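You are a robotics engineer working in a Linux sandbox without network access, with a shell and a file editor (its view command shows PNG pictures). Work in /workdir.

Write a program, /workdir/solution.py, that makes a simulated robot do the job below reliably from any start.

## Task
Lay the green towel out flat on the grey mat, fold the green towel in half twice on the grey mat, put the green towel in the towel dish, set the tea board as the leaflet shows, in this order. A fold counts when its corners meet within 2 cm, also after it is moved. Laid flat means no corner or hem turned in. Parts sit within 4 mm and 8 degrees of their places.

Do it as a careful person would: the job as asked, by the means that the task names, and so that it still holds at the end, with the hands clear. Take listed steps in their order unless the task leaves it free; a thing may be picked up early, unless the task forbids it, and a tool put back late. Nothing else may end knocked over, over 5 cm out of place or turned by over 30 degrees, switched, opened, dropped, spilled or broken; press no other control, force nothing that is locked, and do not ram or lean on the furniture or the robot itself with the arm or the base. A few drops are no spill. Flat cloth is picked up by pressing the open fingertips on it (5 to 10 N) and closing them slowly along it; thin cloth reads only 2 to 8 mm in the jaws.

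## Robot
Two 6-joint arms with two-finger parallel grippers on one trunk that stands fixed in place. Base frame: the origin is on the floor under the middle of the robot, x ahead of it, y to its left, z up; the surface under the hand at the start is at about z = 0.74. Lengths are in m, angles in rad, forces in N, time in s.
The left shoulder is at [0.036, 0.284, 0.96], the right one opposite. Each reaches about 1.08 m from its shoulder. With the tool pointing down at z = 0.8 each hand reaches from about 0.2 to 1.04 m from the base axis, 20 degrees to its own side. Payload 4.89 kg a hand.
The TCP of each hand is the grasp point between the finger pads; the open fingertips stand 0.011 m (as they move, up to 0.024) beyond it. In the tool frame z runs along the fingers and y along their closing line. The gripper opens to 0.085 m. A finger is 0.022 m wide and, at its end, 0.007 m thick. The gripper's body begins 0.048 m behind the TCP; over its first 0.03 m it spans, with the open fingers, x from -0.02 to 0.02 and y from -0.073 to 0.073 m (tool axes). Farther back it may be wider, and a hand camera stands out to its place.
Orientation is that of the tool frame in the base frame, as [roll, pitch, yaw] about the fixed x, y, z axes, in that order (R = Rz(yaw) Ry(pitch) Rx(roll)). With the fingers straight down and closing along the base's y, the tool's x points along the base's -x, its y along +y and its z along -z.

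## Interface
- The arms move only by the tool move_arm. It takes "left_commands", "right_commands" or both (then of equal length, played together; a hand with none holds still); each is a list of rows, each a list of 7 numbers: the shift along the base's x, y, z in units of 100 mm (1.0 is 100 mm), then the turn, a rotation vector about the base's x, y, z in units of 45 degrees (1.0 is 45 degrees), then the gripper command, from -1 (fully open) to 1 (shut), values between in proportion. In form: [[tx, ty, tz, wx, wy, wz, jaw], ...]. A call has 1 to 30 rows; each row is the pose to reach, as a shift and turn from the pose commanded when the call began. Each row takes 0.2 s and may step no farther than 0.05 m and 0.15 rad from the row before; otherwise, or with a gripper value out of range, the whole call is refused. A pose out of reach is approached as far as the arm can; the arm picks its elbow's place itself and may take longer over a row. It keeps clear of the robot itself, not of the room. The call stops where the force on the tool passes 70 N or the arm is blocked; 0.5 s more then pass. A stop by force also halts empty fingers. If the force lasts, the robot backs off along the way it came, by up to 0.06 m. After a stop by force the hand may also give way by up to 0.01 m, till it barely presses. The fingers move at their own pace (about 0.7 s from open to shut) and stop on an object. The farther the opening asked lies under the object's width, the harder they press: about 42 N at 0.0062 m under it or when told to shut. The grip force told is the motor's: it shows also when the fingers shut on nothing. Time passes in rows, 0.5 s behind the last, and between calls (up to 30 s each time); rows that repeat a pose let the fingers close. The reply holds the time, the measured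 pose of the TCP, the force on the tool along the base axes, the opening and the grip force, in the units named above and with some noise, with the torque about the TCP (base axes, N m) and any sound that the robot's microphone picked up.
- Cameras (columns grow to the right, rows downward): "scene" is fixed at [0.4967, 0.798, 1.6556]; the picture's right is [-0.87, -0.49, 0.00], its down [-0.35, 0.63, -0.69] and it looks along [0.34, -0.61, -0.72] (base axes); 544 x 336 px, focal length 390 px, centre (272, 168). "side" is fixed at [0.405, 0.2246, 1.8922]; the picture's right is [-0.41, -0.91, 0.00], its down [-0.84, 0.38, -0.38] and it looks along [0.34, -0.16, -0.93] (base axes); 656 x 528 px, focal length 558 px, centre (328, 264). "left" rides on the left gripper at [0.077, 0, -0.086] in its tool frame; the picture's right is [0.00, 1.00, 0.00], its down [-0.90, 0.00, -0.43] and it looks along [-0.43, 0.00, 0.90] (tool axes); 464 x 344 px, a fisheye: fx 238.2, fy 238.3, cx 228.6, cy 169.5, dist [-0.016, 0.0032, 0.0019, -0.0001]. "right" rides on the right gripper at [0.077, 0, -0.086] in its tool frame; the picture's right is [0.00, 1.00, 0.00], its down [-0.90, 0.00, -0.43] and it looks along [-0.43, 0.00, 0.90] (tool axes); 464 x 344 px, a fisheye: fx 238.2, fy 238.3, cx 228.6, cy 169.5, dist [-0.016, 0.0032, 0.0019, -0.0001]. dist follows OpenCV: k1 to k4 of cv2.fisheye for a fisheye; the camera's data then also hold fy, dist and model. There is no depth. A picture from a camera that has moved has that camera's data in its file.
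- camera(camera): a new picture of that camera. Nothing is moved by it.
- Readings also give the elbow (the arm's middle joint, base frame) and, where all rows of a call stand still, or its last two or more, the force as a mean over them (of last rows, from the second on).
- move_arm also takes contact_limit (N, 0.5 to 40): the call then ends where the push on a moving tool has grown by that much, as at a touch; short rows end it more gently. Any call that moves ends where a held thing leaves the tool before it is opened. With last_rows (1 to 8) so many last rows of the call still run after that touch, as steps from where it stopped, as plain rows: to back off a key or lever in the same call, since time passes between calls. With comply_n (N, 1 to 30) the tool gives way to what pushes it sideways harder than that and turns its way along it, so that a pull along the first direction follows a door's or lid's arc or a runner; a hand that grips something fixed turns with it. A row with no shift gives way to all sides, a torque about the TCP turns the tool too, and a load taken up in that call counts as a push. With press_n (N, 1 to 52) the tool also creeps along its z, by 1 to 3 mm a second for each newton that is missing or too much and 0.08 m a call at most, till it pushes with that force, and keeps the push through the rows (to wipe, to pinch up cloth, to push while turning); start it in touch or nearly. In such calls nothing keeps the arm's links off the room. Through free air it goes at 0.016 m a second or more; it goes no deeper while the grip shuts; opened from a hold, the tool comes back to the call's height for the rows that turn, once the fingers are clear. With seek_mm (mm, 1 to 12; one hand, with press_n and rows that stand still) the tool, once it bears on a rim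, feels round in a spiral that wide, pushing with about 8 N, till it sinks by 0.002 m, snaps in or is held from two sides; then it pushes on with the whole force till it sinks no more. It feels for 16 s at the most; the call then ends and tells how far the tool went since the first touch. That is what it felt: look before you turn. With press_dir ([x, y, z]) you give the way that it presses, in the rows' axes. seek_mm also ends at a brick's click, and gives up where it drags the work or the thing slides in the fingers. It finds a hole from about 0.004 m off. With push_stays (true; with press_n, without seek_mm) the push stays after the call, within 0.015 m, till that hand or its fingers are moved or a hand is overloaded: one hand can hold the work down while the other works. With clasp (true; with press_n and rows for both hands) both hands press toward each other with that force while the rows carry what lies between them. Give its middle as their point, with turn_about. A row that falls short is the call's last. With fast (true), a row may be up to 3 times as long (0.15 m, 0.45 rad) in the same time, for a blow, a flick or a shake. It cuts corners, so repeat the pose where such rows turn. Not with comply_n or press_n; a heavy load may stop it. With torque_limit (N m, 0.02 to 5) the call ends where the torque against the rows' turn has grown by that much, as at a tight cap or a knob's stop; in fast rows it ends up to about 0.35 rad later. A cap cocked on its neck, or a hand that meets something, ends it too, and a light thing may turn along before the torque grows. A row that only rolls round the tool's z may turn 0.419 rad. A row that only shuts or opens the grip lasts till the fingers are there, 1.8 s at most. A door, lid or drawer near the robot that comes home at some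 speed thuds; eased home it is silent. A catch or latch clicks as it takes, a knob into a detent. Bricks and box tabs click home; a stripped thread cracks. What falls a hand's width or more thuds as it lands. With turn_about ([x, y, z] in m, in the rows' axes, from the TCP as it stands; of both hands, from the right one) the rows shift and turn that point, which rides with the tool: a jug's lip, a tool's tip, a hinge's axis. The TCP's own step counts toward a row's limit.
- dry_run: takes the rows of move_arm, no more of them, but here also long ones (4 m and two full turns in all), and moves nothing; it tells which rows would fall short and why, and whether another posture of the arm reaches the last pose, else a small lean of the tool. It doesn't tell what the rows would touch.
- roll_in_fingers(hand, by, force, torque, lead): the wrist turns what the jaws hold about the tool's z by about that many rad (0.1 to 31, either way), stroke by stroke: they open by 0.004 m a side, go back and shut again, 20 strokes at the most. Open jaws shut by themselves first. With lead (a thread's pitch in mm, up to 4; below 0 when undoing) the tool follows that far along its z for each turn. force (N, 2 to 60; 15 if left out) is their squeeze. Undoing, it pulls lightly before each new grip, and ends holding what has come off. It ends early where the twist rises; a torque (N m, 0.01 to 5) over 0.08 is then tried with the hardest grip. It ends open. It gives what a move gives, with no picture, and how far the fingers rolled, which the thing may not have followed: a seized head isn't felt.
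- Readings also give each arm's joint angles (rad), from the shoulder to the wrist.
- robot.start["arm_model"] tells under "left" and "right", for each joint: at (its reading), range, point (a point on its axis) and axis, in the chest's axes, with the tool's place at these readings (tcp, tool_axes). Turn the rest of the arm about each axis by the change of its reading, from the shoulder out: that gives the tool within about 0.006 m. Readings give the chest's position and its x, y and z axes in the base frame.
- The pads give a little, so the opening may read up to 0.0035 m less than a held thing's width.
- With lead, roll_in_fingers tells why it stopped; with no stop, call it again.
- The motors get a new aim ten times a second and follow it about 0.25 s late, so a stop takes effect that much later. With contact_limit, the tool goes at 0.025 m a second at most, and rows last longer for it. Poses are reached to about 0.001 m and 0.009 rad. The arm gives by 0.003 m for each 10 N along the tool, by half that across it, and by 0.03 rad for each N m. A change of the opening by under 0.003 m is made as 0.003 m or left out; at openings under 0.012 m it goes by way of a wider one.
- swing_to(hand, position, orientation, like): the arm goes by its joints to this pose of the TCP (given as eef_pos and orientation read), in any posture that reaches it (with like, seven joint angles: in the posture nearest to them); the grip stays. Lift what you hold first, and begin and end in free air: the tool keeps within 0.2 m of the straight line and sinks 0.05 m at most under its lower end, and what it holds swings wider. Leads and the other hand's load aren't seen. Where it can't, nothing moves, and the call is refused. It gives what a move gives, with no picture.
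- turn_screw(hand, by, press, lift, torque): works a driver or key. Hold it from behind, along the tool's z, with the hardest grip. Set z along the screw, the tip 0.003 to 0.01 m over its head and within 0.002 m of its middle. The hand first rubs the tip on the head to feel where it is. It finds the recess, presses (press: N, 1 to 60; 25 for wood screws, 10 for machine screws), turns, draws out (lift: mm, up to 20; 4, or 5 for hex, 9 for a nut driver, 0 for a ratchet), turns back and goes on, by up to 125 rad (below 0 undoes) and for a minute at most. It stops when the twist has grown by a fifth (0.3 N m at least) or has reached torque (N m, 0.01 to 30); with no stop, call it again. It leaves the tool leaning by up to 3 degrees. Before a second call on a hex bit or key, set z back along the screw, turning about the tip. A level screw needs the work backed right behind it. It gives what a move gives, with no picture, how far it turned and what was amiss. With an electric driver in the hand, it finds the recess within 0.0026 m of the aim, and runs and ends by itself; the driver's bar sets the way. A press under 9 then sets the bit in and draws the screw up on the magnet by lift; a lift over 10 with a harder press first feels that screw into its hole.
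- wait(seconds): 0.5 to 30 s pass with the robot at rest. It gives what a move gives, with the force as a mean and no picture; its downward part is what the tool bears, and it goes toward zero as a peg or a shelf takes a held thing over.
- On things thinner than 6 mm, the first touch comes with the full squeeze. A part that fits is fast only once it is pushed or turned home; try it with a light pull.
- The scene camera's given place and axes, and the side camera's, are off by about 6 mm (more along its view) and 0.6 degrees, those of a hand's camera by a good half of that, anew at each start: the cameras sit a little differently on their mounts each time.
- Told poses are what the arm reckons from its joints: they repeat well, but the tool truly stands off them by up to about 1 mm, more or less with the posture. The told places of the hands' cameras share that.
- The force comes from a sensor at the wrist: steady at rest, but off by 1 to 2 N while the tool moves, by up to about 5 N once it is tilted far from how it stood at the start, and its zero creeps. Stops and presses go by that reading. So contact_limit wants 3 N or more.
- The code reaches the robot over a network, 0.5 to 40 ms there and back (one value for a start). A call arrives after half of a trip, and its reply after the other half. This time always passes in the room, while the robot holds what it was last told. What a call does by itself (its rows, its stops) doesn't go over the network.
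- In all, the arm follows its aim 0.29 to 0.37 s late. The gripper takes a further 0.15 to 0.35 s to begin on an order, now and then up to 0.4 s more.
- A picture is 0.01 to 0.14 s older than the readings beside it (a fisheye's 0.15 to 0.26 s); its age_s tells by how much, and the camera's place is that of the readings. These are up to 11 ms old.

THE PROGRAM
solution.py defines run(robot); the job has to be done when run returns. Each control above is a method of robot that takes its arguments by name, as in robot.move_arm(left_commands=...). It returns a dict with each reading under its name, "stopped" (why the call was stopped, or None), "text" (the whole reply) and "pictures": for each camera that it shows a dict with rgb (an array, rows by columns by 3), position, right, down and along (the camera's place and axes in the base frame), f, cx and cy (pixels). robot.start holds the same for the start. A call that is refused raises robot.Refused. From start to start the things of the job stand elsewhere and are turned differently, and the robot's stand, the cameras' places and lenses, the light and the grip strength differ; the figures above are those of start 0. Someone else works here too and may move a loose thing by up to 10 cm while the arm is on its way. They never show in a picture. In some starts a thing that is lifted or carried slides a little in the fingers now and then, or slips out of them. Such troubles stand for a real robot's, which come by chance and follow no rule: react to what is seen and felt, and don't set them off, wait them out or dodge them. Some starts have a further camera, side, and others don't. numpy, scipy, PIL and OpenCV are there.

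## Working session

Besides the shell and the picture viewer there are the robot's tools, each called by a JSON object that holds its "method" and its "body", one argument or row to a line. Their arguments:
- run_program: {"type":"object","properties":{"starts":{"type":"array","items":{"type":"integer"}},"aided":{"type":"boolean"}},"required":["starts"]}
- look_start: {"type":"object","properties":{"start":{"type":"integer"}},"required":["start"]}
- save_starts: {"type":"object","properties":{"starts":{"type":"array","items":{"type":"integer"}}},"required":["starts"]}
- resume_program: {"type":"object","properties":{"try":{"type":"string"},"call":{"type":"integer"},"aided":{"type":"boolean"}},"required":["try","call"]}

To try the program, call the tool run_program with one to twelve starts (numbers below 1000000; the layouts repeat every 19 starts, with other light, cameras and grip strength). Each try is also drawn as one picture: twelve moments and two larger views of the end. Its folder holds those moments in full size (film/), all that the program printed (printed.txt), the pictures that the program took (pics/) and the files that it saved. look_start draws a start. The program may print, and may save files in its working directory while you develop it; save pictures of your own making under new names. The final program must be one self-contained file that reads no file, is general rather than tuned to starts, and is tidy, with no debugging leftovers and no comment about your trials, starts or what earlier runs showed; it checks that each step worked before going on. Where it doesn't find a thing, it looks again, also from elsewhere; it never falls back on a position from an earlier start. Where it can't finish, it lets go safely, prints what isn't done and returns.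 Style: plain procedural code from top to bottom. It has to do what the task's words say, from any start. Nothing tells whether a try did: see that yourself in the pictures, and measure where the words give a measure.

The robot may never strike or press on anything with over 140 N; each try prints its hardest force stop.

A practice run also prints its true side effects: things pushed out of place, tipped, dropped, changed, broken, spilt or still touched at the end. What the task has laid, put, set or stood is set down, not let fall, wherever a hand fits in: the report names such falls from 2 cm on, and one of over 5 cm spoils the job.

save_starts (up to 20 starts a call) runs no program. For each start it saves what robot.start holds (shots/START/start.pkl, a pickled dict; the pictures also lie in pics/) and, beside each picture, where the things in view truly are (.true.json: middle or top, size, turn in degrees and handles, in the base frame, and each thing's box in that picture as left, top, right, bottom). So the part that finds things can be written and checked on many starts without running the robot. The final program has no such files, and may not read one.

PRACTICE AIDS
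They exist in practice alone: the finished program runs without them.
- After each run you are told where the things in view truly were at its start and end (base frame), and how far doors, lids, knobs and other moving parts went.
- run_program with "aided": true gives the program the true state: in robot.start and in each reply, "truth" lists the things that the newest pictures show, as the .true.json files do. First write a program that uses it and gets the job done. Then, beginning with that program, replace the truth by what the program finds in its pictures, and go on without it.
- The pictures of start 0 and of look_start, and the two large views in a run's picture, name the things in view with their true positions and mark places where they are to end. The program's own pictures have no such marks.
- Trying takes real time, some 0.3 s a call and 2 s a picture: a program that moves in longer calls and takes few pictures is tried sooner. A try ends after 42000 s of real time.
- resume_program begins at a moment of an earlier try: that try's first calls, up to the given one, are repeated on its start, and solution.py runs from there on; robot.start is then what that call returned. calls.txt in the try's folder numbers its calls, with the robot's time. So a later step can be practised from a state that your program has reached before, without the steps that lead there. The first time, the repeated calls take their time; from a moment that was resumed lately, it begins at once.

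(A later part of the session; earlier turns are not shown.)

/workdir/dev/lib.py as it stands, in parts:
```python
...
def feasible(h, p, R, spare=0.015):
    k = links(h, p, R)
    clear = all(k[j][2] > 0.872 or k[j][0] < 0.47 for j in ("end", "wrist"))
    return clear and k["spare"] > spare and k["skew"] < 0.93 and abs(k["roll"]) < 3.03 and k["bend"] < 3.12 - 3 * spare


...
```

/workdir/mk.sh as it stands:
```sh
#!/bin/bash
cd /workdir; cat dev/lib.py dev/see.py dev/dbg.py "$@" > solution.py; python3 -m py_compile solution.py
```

```bash
cd /workdir && cat dev/fl.py
```

```text
def on_mat(x, y, z=0.0):
    """A place given from the mat's middle, with its height over the mat."""
    return S["mat"] + [x, y, TOP + z]


def survey(name=""):
    """The left hand's view of the whole mat."""
    go("left", above("left", 0.86), (on_mat(-0.11, 0, 0.35), point(0, 0.1), 0.085), hold=2)
    return shot("left", name)


def park_right():
    return [above("right", 0.86), (on_mat(-0.27, -0.36, 0.22), point(0.8, 0.3))]


def locate_mat():
    """Finds the mat, and learns from its edges how both hand cameras sit on their mounts."""
    move(left=above("left", 1.09), right=above("right", 1.12))
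    for y in (0.35, 0.1, 0.6):
        go("left", (V(0.72, y, 1.09), point(0, 0.12), 0.085), hold=2)
        pics = [shot("left", "cal")]
        found = find_mat(pics[0], V(0.8, y))
        if found:
            break
    else:
        raise Trouble("the grey mat was not found")
    S["mat"] = found[0]
    for side in (-1, 1):
        go("left", (on_mat(-0.04, -0.05 * side, 0.22), tool(side * 1.5)), hold=2)
        pics.append(shot("left", "cal"))
    S["fix"]["left"], S["mat"], yaw = calibrate(pics, *found)
    go("left", (on_mat(-0.3, 0.15, 0.38), point(-0.1, 0.5)))
    pics = []
    for x, y, z, spin in ((-0.17, -0.16, 0.33, 0.7), (-0.14, -0.15, 0.2, 2.2), (-0.1, -0.2, 0.2, -0.8)):
        go("right", tips("right", on_mat(x, y, z), spin, 0.085, level=0), hold=2)
        pics.append(shot("right", "cal"))
    S["fix"]["right"] = calibrate(pics, S["mat"], yaw)[0]
    board = find_board(pics[-1], on_mat(-0.1, -0.3))
    S["edge"] = S["mat"][1] - MAT / 2 + 0.015
    if board:
        S["edge"] = max(S["edge"], board[0][1] + abs(V(np.sin(board[1]), np.cos(board[1]))) @ BOARD / 2 + 0.03)
    S["front"] = S["mat"][0] - 0.243
    S["lane"] = max(S["mat"][1] - 0.03, S["edge"] + TOWEL / 2)


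def pinch(jobs, opening, layers=0, force=7, lift=0.03):
    """Pinch up a ridge of flat cloth. A job is the middle between the fingertips, their closing direction and the tool's axes.

    With layers, the finger in that direction stands beside the hem and pushes all layers to the other, which pins them.
    Without, both stand on the cloth and take its top layer.
    """
    rise = {h: 0.0009 * layers for h in jobs}

    def aim(h, w, height=0.0):
        middle, out, R = jobs[h]
        R = turn(np.cross(UP, out), min(0.2, rise[h] / ((w if layers else opening) + 0.007))) @ R
        return over(lifted(middle, TOP + height) + (layers > 0) * out * (w - opening) / 2, R, opening), R, w

    down = dict(press_n=force, press_dir=[0, 0, -1])
    move(**{h: [aim(h, opening, 0.08), aim(h, opening, 0.025)] for h in jobs}, hold=3)
    free = {h: wrench(h) for h in jobs}
    move(**{h: aim(h, opening, 0.003 + 0.001 * layers) for h in jobs}, contact_limit=6)
    for _ in range(5):
        move(**{h: (None, aim(h, opening)[1]) for h in jobs}, hold=3, **down)
        push = {h: (wrench(h)[0] - free[h][0])[2] for h in jobs}
        share = {h: (free[h][1] - wrench(h)[1]) @ np.cross(UP, jobs[h][1]) / max(2, push[h]) / (opening / 2 + 0.0035) for h in jobs}
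        log("   share", *["%s %.2f F%.1f rise%.1f z%.4f lean%.2f" % (h[0], share[h], push[h], rise[h] * 1000, fingertips(h)[2], np.arccos(-pose(h)[1][2, 2])) for h in jobs])
        if all(push[h] > 0.65 * force and abs(share[h]) < 0.55 for h in jobs):
            break
        for h in jobs:
            rise[h] -= 0.0006 * np.clip(share[h], -1, 1) * (push[h] > 0.5 * force)
    shift = {h: pose(h)[0] - aim(h, opening)[0] for h in jobs}
    move(**{h: [(aim(h, w)[0] + shift[h], *aim(h, w)[1:]) for w in np.linspace(opening, 0, 11)[1:]] for h in jobs}, hold=2, **down)
    move(**{h: above(h, pose(h)[0][2] + lift) for h in jobs})
    log("RESULT", layers, {h[0]: width(h) for h in jobs})
    if layers: snap("left", "lifted")


def grip(h, middle, out, yaw, least=0.0):
    """A job for pinch, with the fingers as upright as the reach allows."""
    return middle, out, upright(h, lifted(middle, TOP), yaw, spare=0.03, least=least)


def holds(h):
    return width(h) > 0.0005


def lift_heap():
    """The right hand pinches the towel just inside its rim, where it lies beside the mat."""
    place = on_mat(0.1, -0.55)
    go("right", above("right", 1.1), (lifted(place, 1.1) + [-0.1, 0.06, 0], tool(0, 0.25), 0.085), hold=2)
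    for attempt in range(6):
        mask = towel_mask(shot("right", "heap"), place, 0.25, TOP + 0.01)
        if mask is None:
            raise Trouble("the green towel was not found")
        inner = np.argwhere(ndimage.distance_transform_edt(mask) > 26 + 4 * attempt)[:, ::-1] * 0.001 + place[:2] - 0.25
        found = lifted(inner[np.argmin(inner @ flat(-0.45)[:2])], TOP)
        moved, place = np.linalg.norm(found - place), found
        log("heap", found, moved)
        lean = 0.15
        while lean < 0.5 and (links("right", place, point(-1.1, lean))["end"][1] < S["mat"][1] - 0.66):
            lean += 0.03
        R = point(-1.1, lean)
        while lean < 0.7 and not feasible("right", over(place, R, 0.04), R, 0.03):
            lean += 0.03
            R = point(-0.6, lean)
        if moved < 0.03 and pose("right")[0][2] < 1.0:
            pinch({"right": (place, R[:, 1], R)}, 0.04, lift=0.1)
            if holds("right"):
                return
        go("right", (place - 0.2 * R[:, 2] + [0, 0.01, 0], R, 0.085), hold=2)
    raise Trouble("the green towel could not be picked up")


def catch_lowest(h, head, lean):
    """The hand takes the lowest tip of the towel that hangs from the other. Gives the length that hung."""
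    other = HANDS[h == "left"]
    for attempt in range(4):
        top, pics = fingertips(other), []
        for swing in (-0.5, 0.0, 0.5):
            go(h, (lifted(top, 1.14) - 0.16 * flat(head + swing), point(head + swing, 1.2), 0.07), hold=2 + 12 * (not pics))
            pics.append(shot(h, "hang"))
        tip = hanging_tip(pics, top)
        if tip is None or not holds(other):
            raise Trouble("the towel fell")
        log("TIP", h[0], tip.round(3), "len %.3f" % (top[2] - tip[2]), *([(tip - S["own"][np.argmin(np.linalg.norm(S["own"] - tip, axis=1))]).round(3), "lowest", S["own"][:, 2].min()] if "own" in S else []))
        change = np.clip(top[2] + 1.11 - tip[2], 1.34, 1.55) - top[2]
        if abs(change) > 0.015:
            go(other, at_height(other, pose(other)[0][2] + change), step=0.03)
            if abs(change) > 0.09:
                continue
            tip = tip + fingertips(other) - top
        aim, slope = tip + 0.008 * UP, lean
        while slope > 1.4 and not feasible(h, aim - 0.1 * unit(point(head, slope)[:, 2] + flat(head)), point(head, slope)):
            slope -= 0.05
        R = point(head, slope)
        go(h, (aim - 0.1 * unit(R[:, 2] + flat(head)), R), (aim - 0.05 * R[:, 2],), (aim - 0.004 * R[:, 2],))
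        go(h, (None, None, 0.0)); say("corner")
        if holds(h):
            return fingertips(other)[2] - tip[2]
        snap(h, "missed")
        go(h, (None, None, 0.07), (aim - 0.13 * flat(head),), hold=2)
    raise Trouble("no corner of the hanging towel could be caught")


def hang_from_right():
    go("right", above("right", 1.03), (on_mat(-0.01, -0.45, 0.48), point(0.3, 0.9)),
       (on_mat(-0.07, -0.22, 0.62), point(heading("right", on_mat(-0.07, -0.22)), 1.35)))


def hang_from_left():
    p, R = pose("right")
    high = V(S["mat"][0] - 0.13, 0.6 * S["mat"][1] + 0.01, 1.5)
    move(left=[(lifted(high, 1.3) + [0, 0.04, 0], point(0.0, 1.2, 2.5)), (high, point(0.25, 1.14, 2.85))],
         right=[(p - 0.1 * R[:, 2] - [0, 0.03, 0],), (lifted(high, 1.14) - 0.18 * flat(0.1), point(0.1, 1.2), 0.07)])


def pass_over(keeper):
    """Both hands come level with the towel slack between them, and the other one lets go."""
    apart = max(0.17, 0.8 * np.linalg.norm(pose("left")[0] - pose("right")[0])) * V(0.15, -0.99, 0)
    if keeper == "left":
        p = on_mat(-0.07, -0.06, 0.5)
        move(left=(p, point(-0.3, 1.5, 1.4)), right=(p + apart, point(0.5, 1.2)))
    else:
        p = on_mat(-0.07, -0.24, 0.58)
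        move(left=(p - apart, point(0.0, 1.2, 2.0)), right=(p, point(heading("right", p), 1.35)))
    go(HANDS[keeper == "left"], (None, None, 0.07))
    if keeper == "right":
        p, R = pose("left")
        go("left", (p - 0.1 * R[:, 2],), (on_mat(-0.26, -0.05, 0.4), point(-0.3, 1.2)))


def take_diagonal():
    """Starting from the right hand's hold, the hands take the lowest tip in turn until they hold opposite corners."""
    for _ in range(4):
        catch_lowest("left", -0.3, 2.0)
        pass_over("left")
        hang_from_left()
        if catch_lowest("right", 0.55, 1.7) > 1.17 * TOWEL:
            return
        pass_over("right")
    raise Trouble("the towel did not hang out by a corner")


def cloth_frame(along, normal, bend):
    """The tool's axes when the cloth leaves the jaws along that line, bent by that much from the fingers."""
    t = V(-np.sin(bend), 0, -np.cos(bend))
    return np.c_[along, normal, np.cross(along, normal)] @ np.c_[t, [0, 1, 0], np.cross(t, [0, 1, 0])].T


def lay_triangle():
    """The towel is laid doubled along its diagonal, its free corners away from the robot; the right hand keeps its corner."""
    (pl, Rl), (pr, Rr) = pose("left"), pose("right")
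    span = np.linalg.norm(pl - pr) - 0.01
    along, ahead = flat(1.36), flat(1.36 - np.pi / 2)

    def both(forward, height, pitch, span, rise=0.0):
        p = on_mat(-0.2, -0.22, 0.06 + height) + ahead * forward
        normal = -UP * np.cos(pitch) - ahead * np.sin(pitch)
        return (p + along * span + rise * UP, cloth_frame(-along, -normal, 1.75)), (p, cloth_frame(along, normal, 1.7))

    left, right = both(0.24, 0.26, 0.15, span)
    ways = dict(left=[], right=[])
    for t in (0.25, 0.5, 0.75, 1.0):
        middle = (pl + pr) / 2 * (1 - t) + (left[0] + right[0]) / 2 * t
        half = unit(unit(pl - pr) * (1 - t) + along * t) * span / 2
        ways["left"].append((middle + half, between("left", (pl, Rl, 0), (*left, 0), t)[1]))
        ways["right"].append((middle - half, between("right", (pr, Rr, 0), (*right, 0), t)[1]))
    move(**ways)
    way = [both(*w, span + 0.02, rise) for *w, rise in
           ((0.24, 0.19, 0.35, 0), (0.17, 0.13, 0.55, 0), (0.02, 0.01, 0.85, 0.03), (0, 0, 0.85, 0.04))]
    move(left=[w[0] for w in way], right=[w[1] for w in way], step=0.03); say("triangle")
    p, R = pose("left")
    go("left", (p - 0.03 * along,), (None, None, 0.05), (None,), (None,), (p - 0.05 * R[:, 2] + 0.06 * UP,))


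def take_apex():
    """The left hand pinches the upper one of the triangle's two free corners."""
    for attempt in range(3):
        rim = outline(survey("triangle"), S["mat"])
        if rim is None or not holds("right"):
            break
        apex = max(vertices(rim), key=lambda v: v["p"] @ flat(1.36 - np.pi / 2))
        hem = -apex["before"]
        inward = np.cross(UP, hem)
        middle = apex["p"] - hem * (0.018 + 0.008 * attempt) + inward * (0.031 + 0.004 * attempt)
        yaw = angle(hem) if hem[1] > -0.3 else angle(-hem)
        pinch({"left": grip("left", middle, inward, yaw)}, 0.04)
        if holds("left"):
            return
    raise Trouble("the towel's free corner could not be pinched")


def lay_sheet():
    """The towel, held by two neighbouring corners, is set down at its far hem and laid toward the robot.

    The held hem is let go beyond the table's edge, where it hangs out straight.
    """
    far = V(S["front"] + TOWEL - 0.04, S["lane"] - TOWEL / 2 + 0.03, TOP)

    def both(back, height, span):
        t = np.clip((0.3 - height) / 0.28, 0, 1)
        p = far + [-back, 0, height]
        return {"left": (p + [0, span, 0.004 * t], tool(np.pi / 2, 0.35 + 0.3 * t)),
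                "right": (p + [0.01 * t, 0, 0], point(0.68, 1.3 - 0.6 * min(1, 1.3 * t), -2.05 + 0.45 * t))}

    def apart():
        return np.linalg.norm((pose("left")[0] - pose("right")[0])[:2])

    move(**{h: [above(h, 1.0), w] for h, w in both(0.05, 0.35, min(TOWEL - 0.06, apart())).items()})
    go("left", (pose("left")[0] + [0, 0.06, 0],), contact_limit=3.5, step=0.02); say("stretched")
    span = apart() - 0.006
    log("span", span, far)
    move(**both(0, 0.325, span), step=0.02, hold=7)
    snap("left", "sheet")
    way = [both(back, height, span) for back, height in ((0.005, 0.295), (0.11, 0.19), (0.21, 0.09), (0.275, 0.04), (0.318, 0.005))]
    move(**{h: [w[h] for w in way] for h in HANDS}, step=0.025); say("laid")
    snap("left", "laid")
    move(**{h: (None, None, 0.04) for h in HANDS}, hold=4)
    move(**{h: [(pose(h)[0] - 0.05 * pose(h)[1][:, 2],)] for h in HANDS}, step=0.015)
    move(left=above("left", 0.95), right=park_right())


def spread_fingers(jobs, opening):
    """The fingers open while they press. Only the one in the given direction moves, and draws out the ridge that they held."""
    down = dict(press_n=5, press_dir=[0, 0, -1])
    move(**{h: (None,) for h in jobs}, hold=3, **down)
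    log("   set down", *["%s z%.4f F%.1f" % (h[0], fingertips(h)[2], wrench(h)[0][2]) for h in jobs])
    for h in jobs: snap(h, "down")
    move(**{h: [(pose(h)[0] + jobs[h] * w / 2, None, w) for w in np.linspace(0, opening, 10)[1:]] for h in jobs}, hold=2, **down)
    for h in jobs: snap(h, "spread")


def walk_on():
    """Tugs at the two far corners in turn draw the towel onto the mat and smooth it."""
    goals = {k: V(S["mat"][0] + 0.128, S["lane"] + side * TOWEL / 2, 0) for k, side in ((1, -1), (2, 1))}
    for _ in range(14):
        rim = outline(survey("walk"), S["mat"])
        tops = extremes(rim)
        lag = {k: goals[k][0] - tops[k][0] for k in goals}
        k = max(lag, key=lag.get)
        if lag[k] < 0.009:
            break
        drift = (goals[1] + goals[2] - tops[1] - tops[2])[1] / 2
        stroke = min(lag[k] + 0.004, lag[k] - lag[3 - k] + 0.032, 0.065)
        side = 2 * k - 3
        way = V(stroke, side * 0.25 * stroke + np.clip(drift, -0.25 * stroke, 0.25 * stroke), 0)
        log("   walk", k, "lag %.3f %.3f" % (lag[1], lag[2]), "hem %.3f" % np.linalg.norm(tops[1] - tops[2]), way.round(3))
        tug(tops[k] - [0.03, side * 0.043, 0], way)
    return rim


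def tug(start, way):
    """The left hand's parted fingertips press on the cloth and slide it along."""
    down = dict(press_n=11, press_dir=[0, 0, -1])
    R = upright("left", lifted(start + way, TOP), 0.0, spare=0.02)
    go("left", *[resting(lifted(start, TOP + z), R, 0.04) for z in (0.07, 0.015)], hold=1)
    go("left", resting(lifted(start, TOP + 0.003), R, 0.04), step=0.008)
    go("left", (None,), hold=2, **down)
    go("left", (pose("left")[0] + way,), step=0.01, hold=1, **down)


def flaws(rim, corners):
    """Lengths of the two sides, and how far the outline keeps from the worst corner of its rectangle."""
    blunt = max(np.linalg.norm(rim - c[:2], axis=1).min() for c in corners)
    return np.linalg.norm(corners[1] - corners[0]), np.linalg.norm(corners[3] - corners[0]), blunt


def draw_over_edge(ends, yaws, least=0.0):
    """The hands hold the ends of a crease. They draw the hanging halves over the table's edge onto the mat, and let go."""
    def both(way, opening=0.0):
        return {h: [tips(h, V(S["mat"][0] + x, ends[h], TOP + z), yaws[h], opening, least=least * (h == "right")) for x, z in way] for h in HANDS}

    move(**both([(-0.13, 0.175), (-0.29, 0.17), (-0.3, 0.1)]), step=0.04, hold=2); say("hung")
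    snap("left", "hung")
    move(**both([(-0.19, 0.095), (-0.11, 0.055), (-0.058, 0.018), (-0.043, 0.008)]), step=0.025, hold=1); say("placed")
    move(**both([(-0.04, 0.012)], 0.03), hold=4)
    move(left=above("left", 0.86), right=above("right", 0.86))
    go("right", *park_right())


def fold_one(corners):
    """Both hands lift the towel by its middle line. The lower half is left a little longer, so that its hem can be pinched."""
    ends = {"right": (corners[0] + corners[1]) / 2, "left": (corners[2] + corners[3]) / 2}
    across = unit(ends["left"] - ends["right"])
    ahead = np.cross(across, UP)
    ends = {h: ends[h] - 0.0045 * ahead + 0.016 * k * across for h, k in zip(HANDS, (-1, 1))}
    pinch({h: grip(h, ends[h], ahead, angle(-across)) for h in HANDS}, 0.04)
    if not all(map(holds, HANDS)):
        raise Trouble("the towel's middle line could not be pinched")
    half = np.linalg.norm(ends["left"] - ends["right"]) / 2
    middle = (ends["left"] + ends["right"])[1] / 2
    draw_over_edge({"left": middle + half, "right": middle - half}, dict.fromkeys(HANDS, -np.pi / 2))


def fold_two(corners):
    """The hands pinch the middle of the lower hem and of the crease, turn the hanging towel by a quarter and draw it on."""
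    hem, crease = (corners[0] + corners[3]) / 2, (corners[1] + corners[2]) / 2
    across = unit(corners[3] + corners[2] - corners[1] - corners[0])
    ahead = np.cross(across, UP)
    ends = {"right": hem + 0.0037 * ahead, "left": crease - 0.009 * ahead}
    least = {"right": 0.45, "left": 0.0}
    pinch({h: grip(h, ends[h], across, angle(ahead), least[h]) for h in HANDS}, 0.04)
    snap("left", "lifted"); snap("right", "lifted")
    if not all(map(holds, HANDS)):
        raise Trouble("the folded towel's middle line could not be pinched")
    half, middle = np.linalg.norm(ends["left"] - ends["right"]) / 2, (ends["left"] + ends["right"]) / 2
    goal = V(S["mat"][0] - 0.13, S["edge"] + 0.015 + half, 0)
    move(**{h: [tips(h, middle + (goal - middle) * t + k * half * flat(yaw) + (TOP + 0.175) * UP, yaw, least=least[h])
                for t in (0, 0.25, 0.5, 0.75, 1) for yaw in [angle(ahead) * (1 - t) + np.pi / 2 * t]]
            for h, k in zip(HANDS, (1, -1))}, step=0.03, spin=0.1)
    draw_over_edge({"left": goal[1] + half, "right": goal[1] - half}, dict.fromkeys(HANDS, np.pi / 2), least["right"])


def carry(corners, dish):
    """Both hands take the folded towel by its last crease and draw it over the dish's near rim into the dish."""
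    depth = 0.032
    across = unit(corners[2] - corners[1])
    ahead = np.cross(across, UP)
    half = np.linalg.norm(corners[2] - corners[1]) / 2 - 0.02
    middle = (corners[1] + corners[2]) / 2 - (depth / 2 - 0.004) * ahead
    sides = {"left": 1, "right": -1}
    pinch({h: grip(h, middle + k * half * across, ahead, angle(-k * across)) for h, k in sides.items()}, depth + 0.008, 4)
    if not all(map(holds, HANDS)):
        raise Trouble("the folded towel could not be pinched")

    def both(way, opening=0.0):
        return {h: [tips(h, lifted(p, TOP + z) + [0, k * half, 0], -k * np.pi / 2, opening, level=0.3) for p, z in way] for h, k in sides.items()}

    def at(*way):
        return [(dish + [x, 0, 0], z) for x, z in way]

    move(**both([(middle - 0.05 * ahead, 0.09), (middle - 0.07 * ahead, 0.175)] + at((-0.115, 0.175), (-0.115, 0.143))), step=0.025, hold=2)
    snap("left", "carried")
    move(**both(at((-0.085, 0.138), (-0.03, 0.09), (0.025, 0.04), (0.047, 0.02), (0.052, 0.013))), step=0.018, hold=1)
    snap("left", "dish_placed")
    move(**both(at((0.056, 0.018)), 0.03), hold=4)
    move(left=above("left", 0.86), right=above("right", 0.86))
    go("right", *park_right())
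    go("left", (lifted(dish, 0.94) + [-0.03, 0.04, 0], tool(0, 0.35, -0.3), 0.085), hold=2)
    snap("left", "dish")
```

```bash
cd /workdir && cat dev/see.py && cat dev/e11.py dev/dbg.py dev/sm.py dev/state.py
```

```text
def plan_view(pic, centre, half, z, res=0.001):
    """The picture laid onto the plane z: columns run along x and rows along y, from centre - half."""
    ticks = np.arange(-half, half, res)
    X, Y = np.meshgrid(centre[0] + ticks, centre[1] + ticks)
    uv = project(pic, np.stack([X, Y, np.full_like(X, z)], -1)).astype(np.float32)
    return cv2.remap(pic["rgb"].astype(np.float32), uv[..., 0], uv[..., 1], cv2.INTER_LINEAR)


def sample(image, uv):
    """The image's values at these pixel places; zero outside it."""
    at = [uv[..., 1], uv[..., 0]]
    if image.ndim == 2:
        return ndimage.map_coordinates(image.astype(np.float32), at, order=1)
    return np.stack([sample(image[..., k], uv) for k in range(3)], -1)


def balanced(view):
    """Colours relative to the pale table top, which makes up the brightest part of a plan view."""
    light = view.sum(-1)
    low, high = np.percentile(light[light > 30], [85, 97])
    return view / np.median(view[(light >= low) & (light <= high)], 0)


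def find_rectangle(mask, centre, half, res, size, yaws):
    """Middle, yaw and fit (up to 1) of the rectangle of that size that the mask fills best while it leaves its rim free."""
    reach = int((np.hypot(*size) / 2 + 0.02) / res)
    X, Y = np.meshgrid(*[np.arange(-reach, reach + 1) * res] * 2)
    best = (None, 0.0, -1.0)
    for yaw in yaws:
        out = np.maximum(abs(X * np.cos(yaw) + Y * np.sin(yaw)) - size[0] / 2, abs(Y * np.cos(yaw) - X * np.sin(yaw)) - size[1] / 2)
        parts = ((out < 0, 0.5), ((out < 0) & (out > -0.014), 0.5), ((out >= 0) & (out < 0.014), -0.7))
        kernel = sum(part * weight / part.sum() for part, weight in parts)
        _, fit, _, at = cv2.minMaxLoc(cv2.filter2D(mask.astype(np.float32), -1, kernel, borderType=cv2.BORDER_CONSTANT))
        if fit > best[2]:
            best = (V(*(np.array(at) * res + centre[:2] - half), 0), yaw, fit)
    return best


def find_mat(pic, centre):
    r, g, b = np.moveaxis(balanced(plan_view(pic, centre, 0.55, TOP, 0.004)), -1, 0)
    grey = (g > 0.3) & (g < 0.8) & (b > 0.97 * r) & (b < 1.35 * r) & (abs(g - r) < 0.12 * g)
    middle, yaw, fit = find_rectangle(grey, centre, 0.55, 0.004, (MAT, MAT), np.arange(-0.2, 0.21, 0.04))
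    log("mat", middle, yaw, fit)
    return (middle, yaw) if fit > 0.4 else None


def find_dish(pic, centre):
    r, g, b = np.moveaxis(balanced(plan_view(pic, centre, 0.3, TOP + 0.017, 0.002)), -1, 0)
    wood = (r > 1.12 * g) & (r < 2.4 * g) & (b < 1.1 * g) & (g < 0.42)
    middle, yaw, fit = find_rectangle(wood, centre, 0.3, 0.002, (DISH, DISH), np.arange(-0.78, 0.78, 0.03))
    log("dish", middle, yaw, fit)
    return (middle, yaw) if fit > 0.45 else None


def find_board(pic, centre):
    r, g, b = np.moveaxis(balanced(plan_view(pic, centre, 0.3, TOP + 0.017, 0.002)), -1, 0)
    wood = (r > 1.1 * g) & (b < 0.78 * g) & (g > 0.35)
    middle, yaw, fit = find_rectangle(wood, centre, 0.3, 0.002, BOARD, np.arange(0, np.pi, 0.04))
    log("board", middle, yaw, fit)
    return (middle, yaw) if fit > 0.4 else None


def mat_edges(pic, middle, yaw, search):
    """Pixels on the mat's four edges, with the number of the edge that each lies on."""
    found = []
    across = np.arange(-search, search, 0.0005)
    for k in range(4):
        out = flat(yaw + k * np.pi / 2)
        points = (lifted(middle, TOP) + np.linspace(-0.19, 0.19, 40)[:, None, None] * np.cross(UP, out)
                  + (MAT / 2 + across)[:, None] * out)
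        pixels = project(pic, points)
        for uv, rgb in zip(pixels, sample(pic["rgb"], pixels)):
            light = rgb.mean(1)
            dark, pale = rgb[:8].mean(0) + 1, rgb[-8:].mean(0) + 1
            ratio = dark / pale
            if 0.45 < ratio.mean() < 0.8 and np.ptp(ratio) < 0.12 and light.min() > 0.85 * dark.mean() > 30:
                i = np.argmax(ndimage.gaussian_filter1d(light, 3, order=1))
                if 8 < i < len(across) - 9:
                    found.append((*uv[i], k))
    return np.array(found).reshape(-1, 3)


def corrected(pic, fix):
    """The picture with its camera shifted and turned on its mount."""
    right, down, along = Rot.from_rotvec(fix[3:6]).as_matrix() @ axes(pic)
    return dict(pic, position=pic["position"] + fix[:3] @ axes(pic), right=right, down=down, along=along)


def calibrate(pics, middle, yaw):
    """How a hand's camera sits on its mount and where the mat lies, from views of the mat's edges."""
    x = np.r_[np.zeros(6), middle[:2], yaw, MAT / 2]
    for search in (0.022, 0.012):
        edges = [mat_edges(corrected(pic, x), x[6:8], x[8], search) for pic in pics]

        def errors(x):
            out = [x[:3] / 0.003, x[3:6] / 0.006, [(x[9] - MAT / 2) / 0.001]]
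            for pic, e in zip(pics, edges):
                points = on_plane(corrected(pic, x), e[:, :2], TOP)
                normal = np.stack([np.cos(x[8] + e[:, 2] * np.pi / 2), np.sin(x[8] + e[:, 2] * np.pi / 2)], 1)
                far = np.linalg.norm(points - pic["position"], axis=1)
                out.append((((points[:, :2] - x[6:8]) * normal).sum(1) - x[9]) / (0.002 * far))
            return np.concatenate(out)

        x = optimize.least_squares(errors, x, loss="cauchy", x_scale=0.003).x
    log("calibrated", (x[:6] * 1000).round(1), x[6:].round(4), [len(e) for e in edges], np.median(abs(errors(x))).round(2))
    return x[:6], V(x[6], x[7], 0), x[8]


def greenness(rgb):
    r, g, b = np.moveaxis(np.asarray(rgb, np.float32), -1, 0)
    return np.minimum(g - r, g - b) / (g + r + 8)


def towel_mask(pic, centre, half, z):
    """The largest green patch of a plan view."""
    mask = greenness(cv2.GaussianBlur(plan_view(pic, centre, half, z), (0, 0), 1.2)) > 0.015
    labels, count = ndimage.label(ndimage.binary_opening(mask, np.ones((3, 3))))
    sizes = np.bincount(labels.ravel())[1:]
    return ndimage.binary_fill_holes(labels == 1 + np.argmax(sizes)) if count and sizes.max() > 4000 else None


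def outline(pic, centre, z=TOP + 0.002, half=0.36):
    """The towel's outline on the table as points 1 mm apart, anticlockwise."""
    mask = towel_mask(pic, centre, half, z)
    if mask is None:
        return None
    c = cv2.findContours(mask.astype(np.uint8), cv2.RETR_EXTERNAL, cv2.CHAIN_APPROX_NONE)[0][0][:, 0].astype(float)
    if cv2.contourArea(c.astype(np.float32), True) < 0:
        c = c[::-1]
    c = np.mean([np.roll(c, k, 0) for k in range(-2, 3)], 0)
    s = np.r_[0, np.cumsum(np.linalg.norm(np.roll(c, -1, 0) - c, axis=1))]
    c = np.stack([np.interp(np.arange(0, s[-1]), s[:-1], c[:, k], period=s[-1]) for k in (0, 1)], 1)
    return c * 0.001 + np.asarray(centre)[:2] - half


def line(points):
    """Middle and direction (from the first to the last point) of a straight line through the points."""
    m = points.mean(0)
    d = np.linalg.svd(points - m, full_matrices=False)[2][0]
    return m, d * np.sign(d @ (points[-1] - points[0]))


def meet(a, b):
    t = np.linalg.solve(np.c_[a[1], -b[1]], b[0] - a[0])
    return a[0] + a[1] * t[0]


def vertices(rim, arm=45):
    """Outward corners of an outline: place, the directions of both sides away from it, and their angle."""
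    a, b = rim - np.roll(rim, 14, 0), np.roll(rim, -14, 0) - rim
    bend = np.arctan2(a[:, 0] * b[:, 1] - a[:, 1] * b[:, 0], (a * b).sum(1))
    peak = np.max([np.roll(bend, k) for k in range(-14, 15)], 0)
    out = []
    for i in np.flatnonzero((bend == peak) & (bend > 0.5)):
        before, after = (line(rim[(i + k * np.arange(8, arm)) % len(rim)]) for k in (-1, 1))
        opening = np.arccos(np.clip(before[1] @ after[1], -1, 1))
        p = meet(before, after) if 0.3 < opening < 2.6 else rim[i]
        out.append(dict(p=lifted(p), before=lifted(before[1]), after=lifted(after[1]), angle=opening))
    return out


def box(rim):
    """Corners of the rectangle that fits an outline: near right, far right, far left, near left."""
    yaw = np.radians((cv2.minAreaRect((rim * 1000).astype(np.float32))[2] + 45) % 90 - 45)
    sides = []
    for k in range(4):
        out = flat(yaw + (k - 1) * np.pi / 2)[:2]
        depth, along = rim @ out, rim @ [-out[1], out[0]]
        near = (depth > depth.max() - 0.03) & (along > along.min() + 0.025) & (along < along.max() - 0.025)
        sides.append((out * (np.median(depth[near]) if near.any() else depth.max()), V(-out[1], out[0])))
    return np.array([lifted(meet(sides[k - 1], sides[k])) for k in range(4)])


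def extremes(rim):
    """The outline's own four corners, in the order of box."""
    corners = box(rim)
    ahead = angle(corners[1] - corners[0])
    return np.array([lifted(rim[np.argmax(rim @ flat(ahead + (k - 1.5) * np.pi / 2)[:2])]) for k in range(4)])


def hanging_tip(pics, top):
    """The lowest tip of the towel that hangs from top: the lowest part of the space that is green in all views."""
    ticks = np.arange(-0.15, 0.15, 0.004)
    grid = top + np.stack(np.meshgrid(ticks, ticks, -np.arange(0.04, 0.5, 0.004), indexing="ij"), -1)
    solid = np.ones(grid.shape[:3], bool)
    core = solid.copy()
    for pic in pics:
        rgb = cv2.GaussianBlur(pic["rgb"].astype(np.float32), (0, 0), 0.8)
        r, g, b = np.moveaxis(rgb / np.median((rgb + 1) / (rgb[..., 1:2] + 1), (0, 1)), -1, 0)
        faint = np.minimum(2 * g - r - b, 2 * np.minimum(g - r, g - b) + 0.05 * g) > 0.05 * g + 0.25
        sure = ndimage.binary_opening(faint & (2 * g - r - b > 0.25 * g + 1), np.ones((3, 3)))
        faint = ndimage.binary_dilation(ndimage.binary_closing(faint, np.ones((5, 5))), iterations=2)
        core[core] = sample(sure, project(pic, grid[core])) > 0.5
        solid[solid] = sample(faint, project(pic, grid[solid])) > 0.4
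    labels, count = ndimage.label(core, np.ones((3, 3, 3)))
    sizes = np.bincount(labels.ravel())[1:]
    if not count or sizes.max() < 100:
        return None
    core = np.isin(labels, 1 + np.flatnonzero(sizes > 0.1 * sizes.max()))
    points = grid[ndimage.binary_dilation(core, np.ones((3, 3, 3)), 12, solid)]
    low = points[np.argsort(points[:, 2])[:3]].mean(0)
    return lifted(points[(points[:, 2] < low[2] + 0.011) & (np.linalg.norm(points - low, axis=1) < 0.03)].mean(0), low[2])

def run(robot):
    begin(robot)
    way = 1 if which() % 2 == 0 else -1
    try:
        locate_mat()
        try: lift_heap()
        except Trouble: lift_heap()
        hang_from_right()
        take_diagonal()
        lay_triangle()
        take_apex()
        lay_sheet()
        rim = walk_on()
        c = box(rim)
        a, b, blunt = flaws(rim, c)
        log("FLAT %.3f %.3f blunt %.3f" % (a, b, blunt), (c.mean(0) - S["mat"]).round(3), angle(c[1] - c[0]).round(2))
        if min(a, b) < 0.295 or blunt > 0.025: return
        fold_one(c)
        rim = outline(survey("one"), S["mat"]); c = box(rim); log("ONE", np.round(flaws(rim, c), 3))
        fold_two(c)
        pic = survey("two")
        rim = outline(pic, S["mat"]); c = box(rim); log("TWO", np.round(flaws(rim, c), 3))
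        go("left", (on_mat(0, -0.3, 0.28), tool(0, 0.3, -0.2)), hold=2)
        dish = find_dish(shot("left", "dishlook"), on_mat(0.05, -0.3))[0]
        carry(c, dish)
    except Trouble as e:
        log("TROUBLE", e); print("trouble", e)

import pickle as _pk, time as _time
_N = [0]
_T0 = _time.time()
def log(*a):
    with open("log.txt", "a") as f: print(*a, file=f)

def truth(name, r=None):
    r = r or S["now"]
    return [x for x in (r.get("truth") or []) if x["name"] == name]

def shot(cam, name=""):
    r = S["robot"].camera(camera=cam)
    if cam not in r["pictures"]: return
    raw = r["pictures"][cam]
    p = corrected(raw, S["fix"].get(cam, np.zeros(6))); p["truth"] = r.get("truth"); p["tcp"] = {h: pose(h) for h in HANDS}; p["fix"] = S["fix"].get(cam); p["mat"] = S.get("mat")
    _N[0] += 1
    _pk.dump(p, open(f"k{_N[0]:03d}_{cam}_{name}.pkl", "wb"))
    t = truth("green towel", r)
    if t:
        o = S["own"] = np.array(t[0]["own_corners"])
        log("   towel", name, "open", t[0].get("lies_open"), "own", t[0].get("own_corners"), "top", t[0].get("top_z"), "spread %.3f" % np.linalg.norm(o[:, None] - o, axis=-1).max(), "k%d" % _N[0])
    return p
snap = shot

def say(tag, r=None):
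    r = r or S["now"]
    extra = [l for l in r["text"].split("\n") if not l.startswith(("left_", "right_", "time_s", "chest", "stopped")) and "joints allow" not in l]
    log(tag, "t=%.1f" % r["time_s"], "wall=%.0f" % (_time.time() - _T0), (r["stopped"] or "")[:60], *[f"| {h[0]} {r[h+'_eef_pos']} F{r[h+'_wrist_force']} w={r[h+'_gripper_width']}" for h in HANDS], *extra)

def which():
    sig = {0:0.5228,1:0.5703,2:0.6114,3:0.6881,4:0.6177,5:0.5573,6:0.5538,7:0.6676,8:0.5516,9:0.6831,10:0.5944,11:0.6646,12:0.6473,13:0.6341,14:0.5341,15:0.5735,16:0.5489,17:0.6543,18:0.5749}
    return min(sig, key=lambda k: abs(sig[k] - S["robot"].start["left_eef_pos"][0]))
"""sm.py RUN : one line a stage for each start"""
import sys,glob,re,ast,numpy as np
for d in sorted(glob.glob(f'/workdir/runs/{sys.argv[1]}_start*'),key=lambda d:int(d.split('start')[1])):
    out=[]; n=0
    for l in open(d+'/log.txt'):
        m=re.match(r'\s+towel (\w+) open (\S+) own (\[.*\]\]) top (\S+)',l)
        if m:
            o=np.array(ast.literal_eval(m[3])); D=np.sort(np.linalg.norm(o[:,None]-o,axis=-1)[np.triu_indices(4,1)])
            if m[1]=='walk': n+=1; last=m[2]; first=m[2] if n==1 else first
            if m[1]=='one': out.append('one %d'%(D[1]*1000))
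            if m[1] in ('two','dish','carried','hung','final'): out.append('%s %d'%(m[1],D[-1]*1000))
        if l.startswith('FLAT'): out.append('walks %d open %s %s'%(n,last,l[5:].strip().replace('0.','.')))
        if l.startswith('TROUBLE'): out.append(l.strip()[:70])
        if l.startswith('RESULT') and n: out.append(re.sub(r"[{}' ]|0\.00","",l[8:].strip()))
    print(d.split('start')[1],'|'.join(out))
"""state.py RUN STARTS... : prints code that restores the calibration of these tries"""
import sys, pickle, glob, re, numpy as np
run=sys.argv[1]; out={}
for s in sys.argv[2:]:
    d=f'/workdir/runs/{run}_start{s}'; st={}
    for h in ('left','right'):
        p=pickle.load(open(sorted(glob.glob(d+f'/k*_{h}_*.pkl'))[-1],'rb')); st[h]=p['fix'].round(5).tolist(); st['mat']=p['mat'].round(4).tolist()
    m=re.search(r'^board \[\s*(\S+)\s+(\S+).*\] (\S+) (\S+)',open(d+'/log.txt').read(),re.M)
    y,a=float(m[2]),float(m[3]); st['edge']=round(float(max(st['mat'][1]-.195,y+abs(np.sin(a))*.088+abs(np.cos(a))*.069+.03)),3)
    st['sig']=pickle.load(open(f'/workdir/shots/{int(s)}/start.pkl','rb'))['arm_model']['left']['point'][0] if int(s)<19 else None
    out[int(s)]=st
print('_STATE =',out)
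print('''def restore(n):
    st = _STATE[n]; S["front"] = st["mat"][0] - 0.243; S["lane"] = max(st["mat"][1] - 0.03, st["edge"] + TOWEL / 2); S["mat"] = V(*st["mat"]); S["edge"] = st["edge"]; S["fix"] = {h: V(*st[h]) for h in HANDS}
''')
```

```bash
cd /workdir && sed -i 's/k\[j\]\[2\] > 0.872 or k\[j\]\[0\] < 0.47/k[j][2] > 0.872 or k[j][0] < 0.505/' dev/lib.py && ./mk.sh dev/fl.py dev/e11.py && cat dev/fake.py | head -60 && python3 dev/fake.py 0 7 12 2>&1 | tail -12
```

```text
"""Kinematic stand-in for the robot: runs solution.py offline to catch errors in paths."""
import sys, pickle, json, glob, os, numpy as np
from scipy.spatial.transform import Rotation as Rot
def segd(a,b,c,d):
    t=np.linspace(0,1,9)[:,None]; return np.linalg.norm((a+(b-a)*t)[:,None]-(c+(d-c)*t)[None],axis=-1).min()
class Fake:
    class Refused(Exception): pass
    def __init__(s, i, g, t0=None):
        s.start = pickle.load(open(f'/workdir/shots/{i}/start.pkl','rb')); s.g=g
        th={}
        for f in glob.glob(f'/workdir/shots/{i}/pics/*.true.json'):
            for t in json.load(open(f))['things']: th[(t['name'],str(t.get('centre',t.get('top'))))]=t
        s.start['truth']=list(th.values()); s.now=dict(s.start); s.held=None; s.gap=(9,); s.spare={'left':(9,),'right':(9,)}; s.n=0
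    def caps(s,h,p,R):
        k=s.g['links'](h,p,R); b=np.array([.06,.42 if h=='left' else -.42,.96]); m=k['end']+k['across']*.134
        s.spare[h]=min(s.spare[h],(round(k['spare'],3),s.n))
        return [(b,k['elbow'],.06),(k['elbow'],k['end'],.05),(k['end'],m,.05),(m,k['wrist'],.05),(k['wrist'],p-.06*R[:,2],.045),(p-.06*R[:,2],p,.012)]
    def move_arm(s, **k):
        n=dict(s.now); s.n+=1; P={}
        N=len(k.get('left_commands') or k.get('right_commands'))
        for h in ('left','right'):
            rows=k.get(h+'_commands'); p0=np.array(n[h+'_eef_pos']); R0=Rot.from_euler('xyz',n[h+'_orientation'])
            P[h]=[(p0,R0.as_matrix())]*N
            if rows:
                a=np.array([[0]*7]+rows,float); f=3 if k.get('fast') else 1
                assert len(rows)<=30 and np.linalg.norm(np.diff(a[:,:3],axis=0),axis=1).max()<=0.5*f
                P[h]=[(p0+r[:3]*.1,(Rot.from_rotvec(r[3:6]*np.pi/4)*R0).as_matrix()) for r in a[1:]]
                n[h+'_eef_pos']=P[h][-1][0].round(4).tolist()
                n[h+'_orientation']=Rot.from_matrix(P[h][-1][1]).as_euler('xyz').tolist()
                n[h+'_gripper_width']=max(0.0015,(1-a[-1,6])*.0425); n['time_s']=s.now['time_s']+.2*len(rows)+.5
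                if a[-1,6]>.9 and s.now[h+'_gripper_width']>0.01: s.held=h
        for l,r in zip(P['left'],P['right']):
            A,B=s.caps('left',*l),s.caps('right',*r)
            s.gap=min(s.gap,min((round(segd(a[0],a[1],b[0],b[1])-a[2]-b[2],3),s.n,i,j) for i,a in enumerate(A) for j,b in enumerate(B)))
        if s.held:
            p=np.array(n[s.held+'_eef_pos'])
            for t in n['truth']:
                if t['name']=='green towel': t['own_corners']=(np.array([[0,0,-(.41 if p[2]>1.35 else .16)],[.05,0,-.15],[0,.05,-.1],[0,0,0]])+p).tolist()
        s.now=n; return n
    def camera(s, camera): return s.now
    def wait(s, seconds): return s.now
if __name__=='__main__':
    os.makedirs('/tmp/fake',exist_ok=True); os.chdir('/tmp/fake')
    for i in map(int,sys.argv[1:]):
        if os.path.exists('log.txt'): os.remove('log.txt')
        g={}; exec(compile(open('/workdir/solution.py').read(),'solution.py','exec'),g); r=Fake(i,g); g['_fake']=r
        if os.path.exists('/workdir/dev/stub.py'): exec(open('/workdir/dev/stub.py').read(),g)
        try: g['run'](r); print(i,'ok',round(r.now['time_s']),'gap',[float(x) for x in r.gap],'spare',{h:[float(x) for x in v] for h,v in r.spare.items()})
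        except Exception as e:
            import traceback; print(i,repr(e),[f.line[:70] for f in traceback.extract_tb(e.__traceback__)[1:4]]); print(open('log.txt').read().split('\n')[-2][:300])
0 ok 327 gap [0.022, 149.0, 3.0, 3.0] spare {'left': [0.013, 152.0], 'right': [0.003, 147.0]}
7 ok 329 gap [0.022, 149.0, 3.0, 3.0] spare {'left': [0.007, 152.0], 'right': [0.002, 10.0]}
12 ok 328 gap [0.022, 149.0, 3.0, 3.0] spare {'left': [0.007, 152.0], 'right': [0.003, 10.0]}
```

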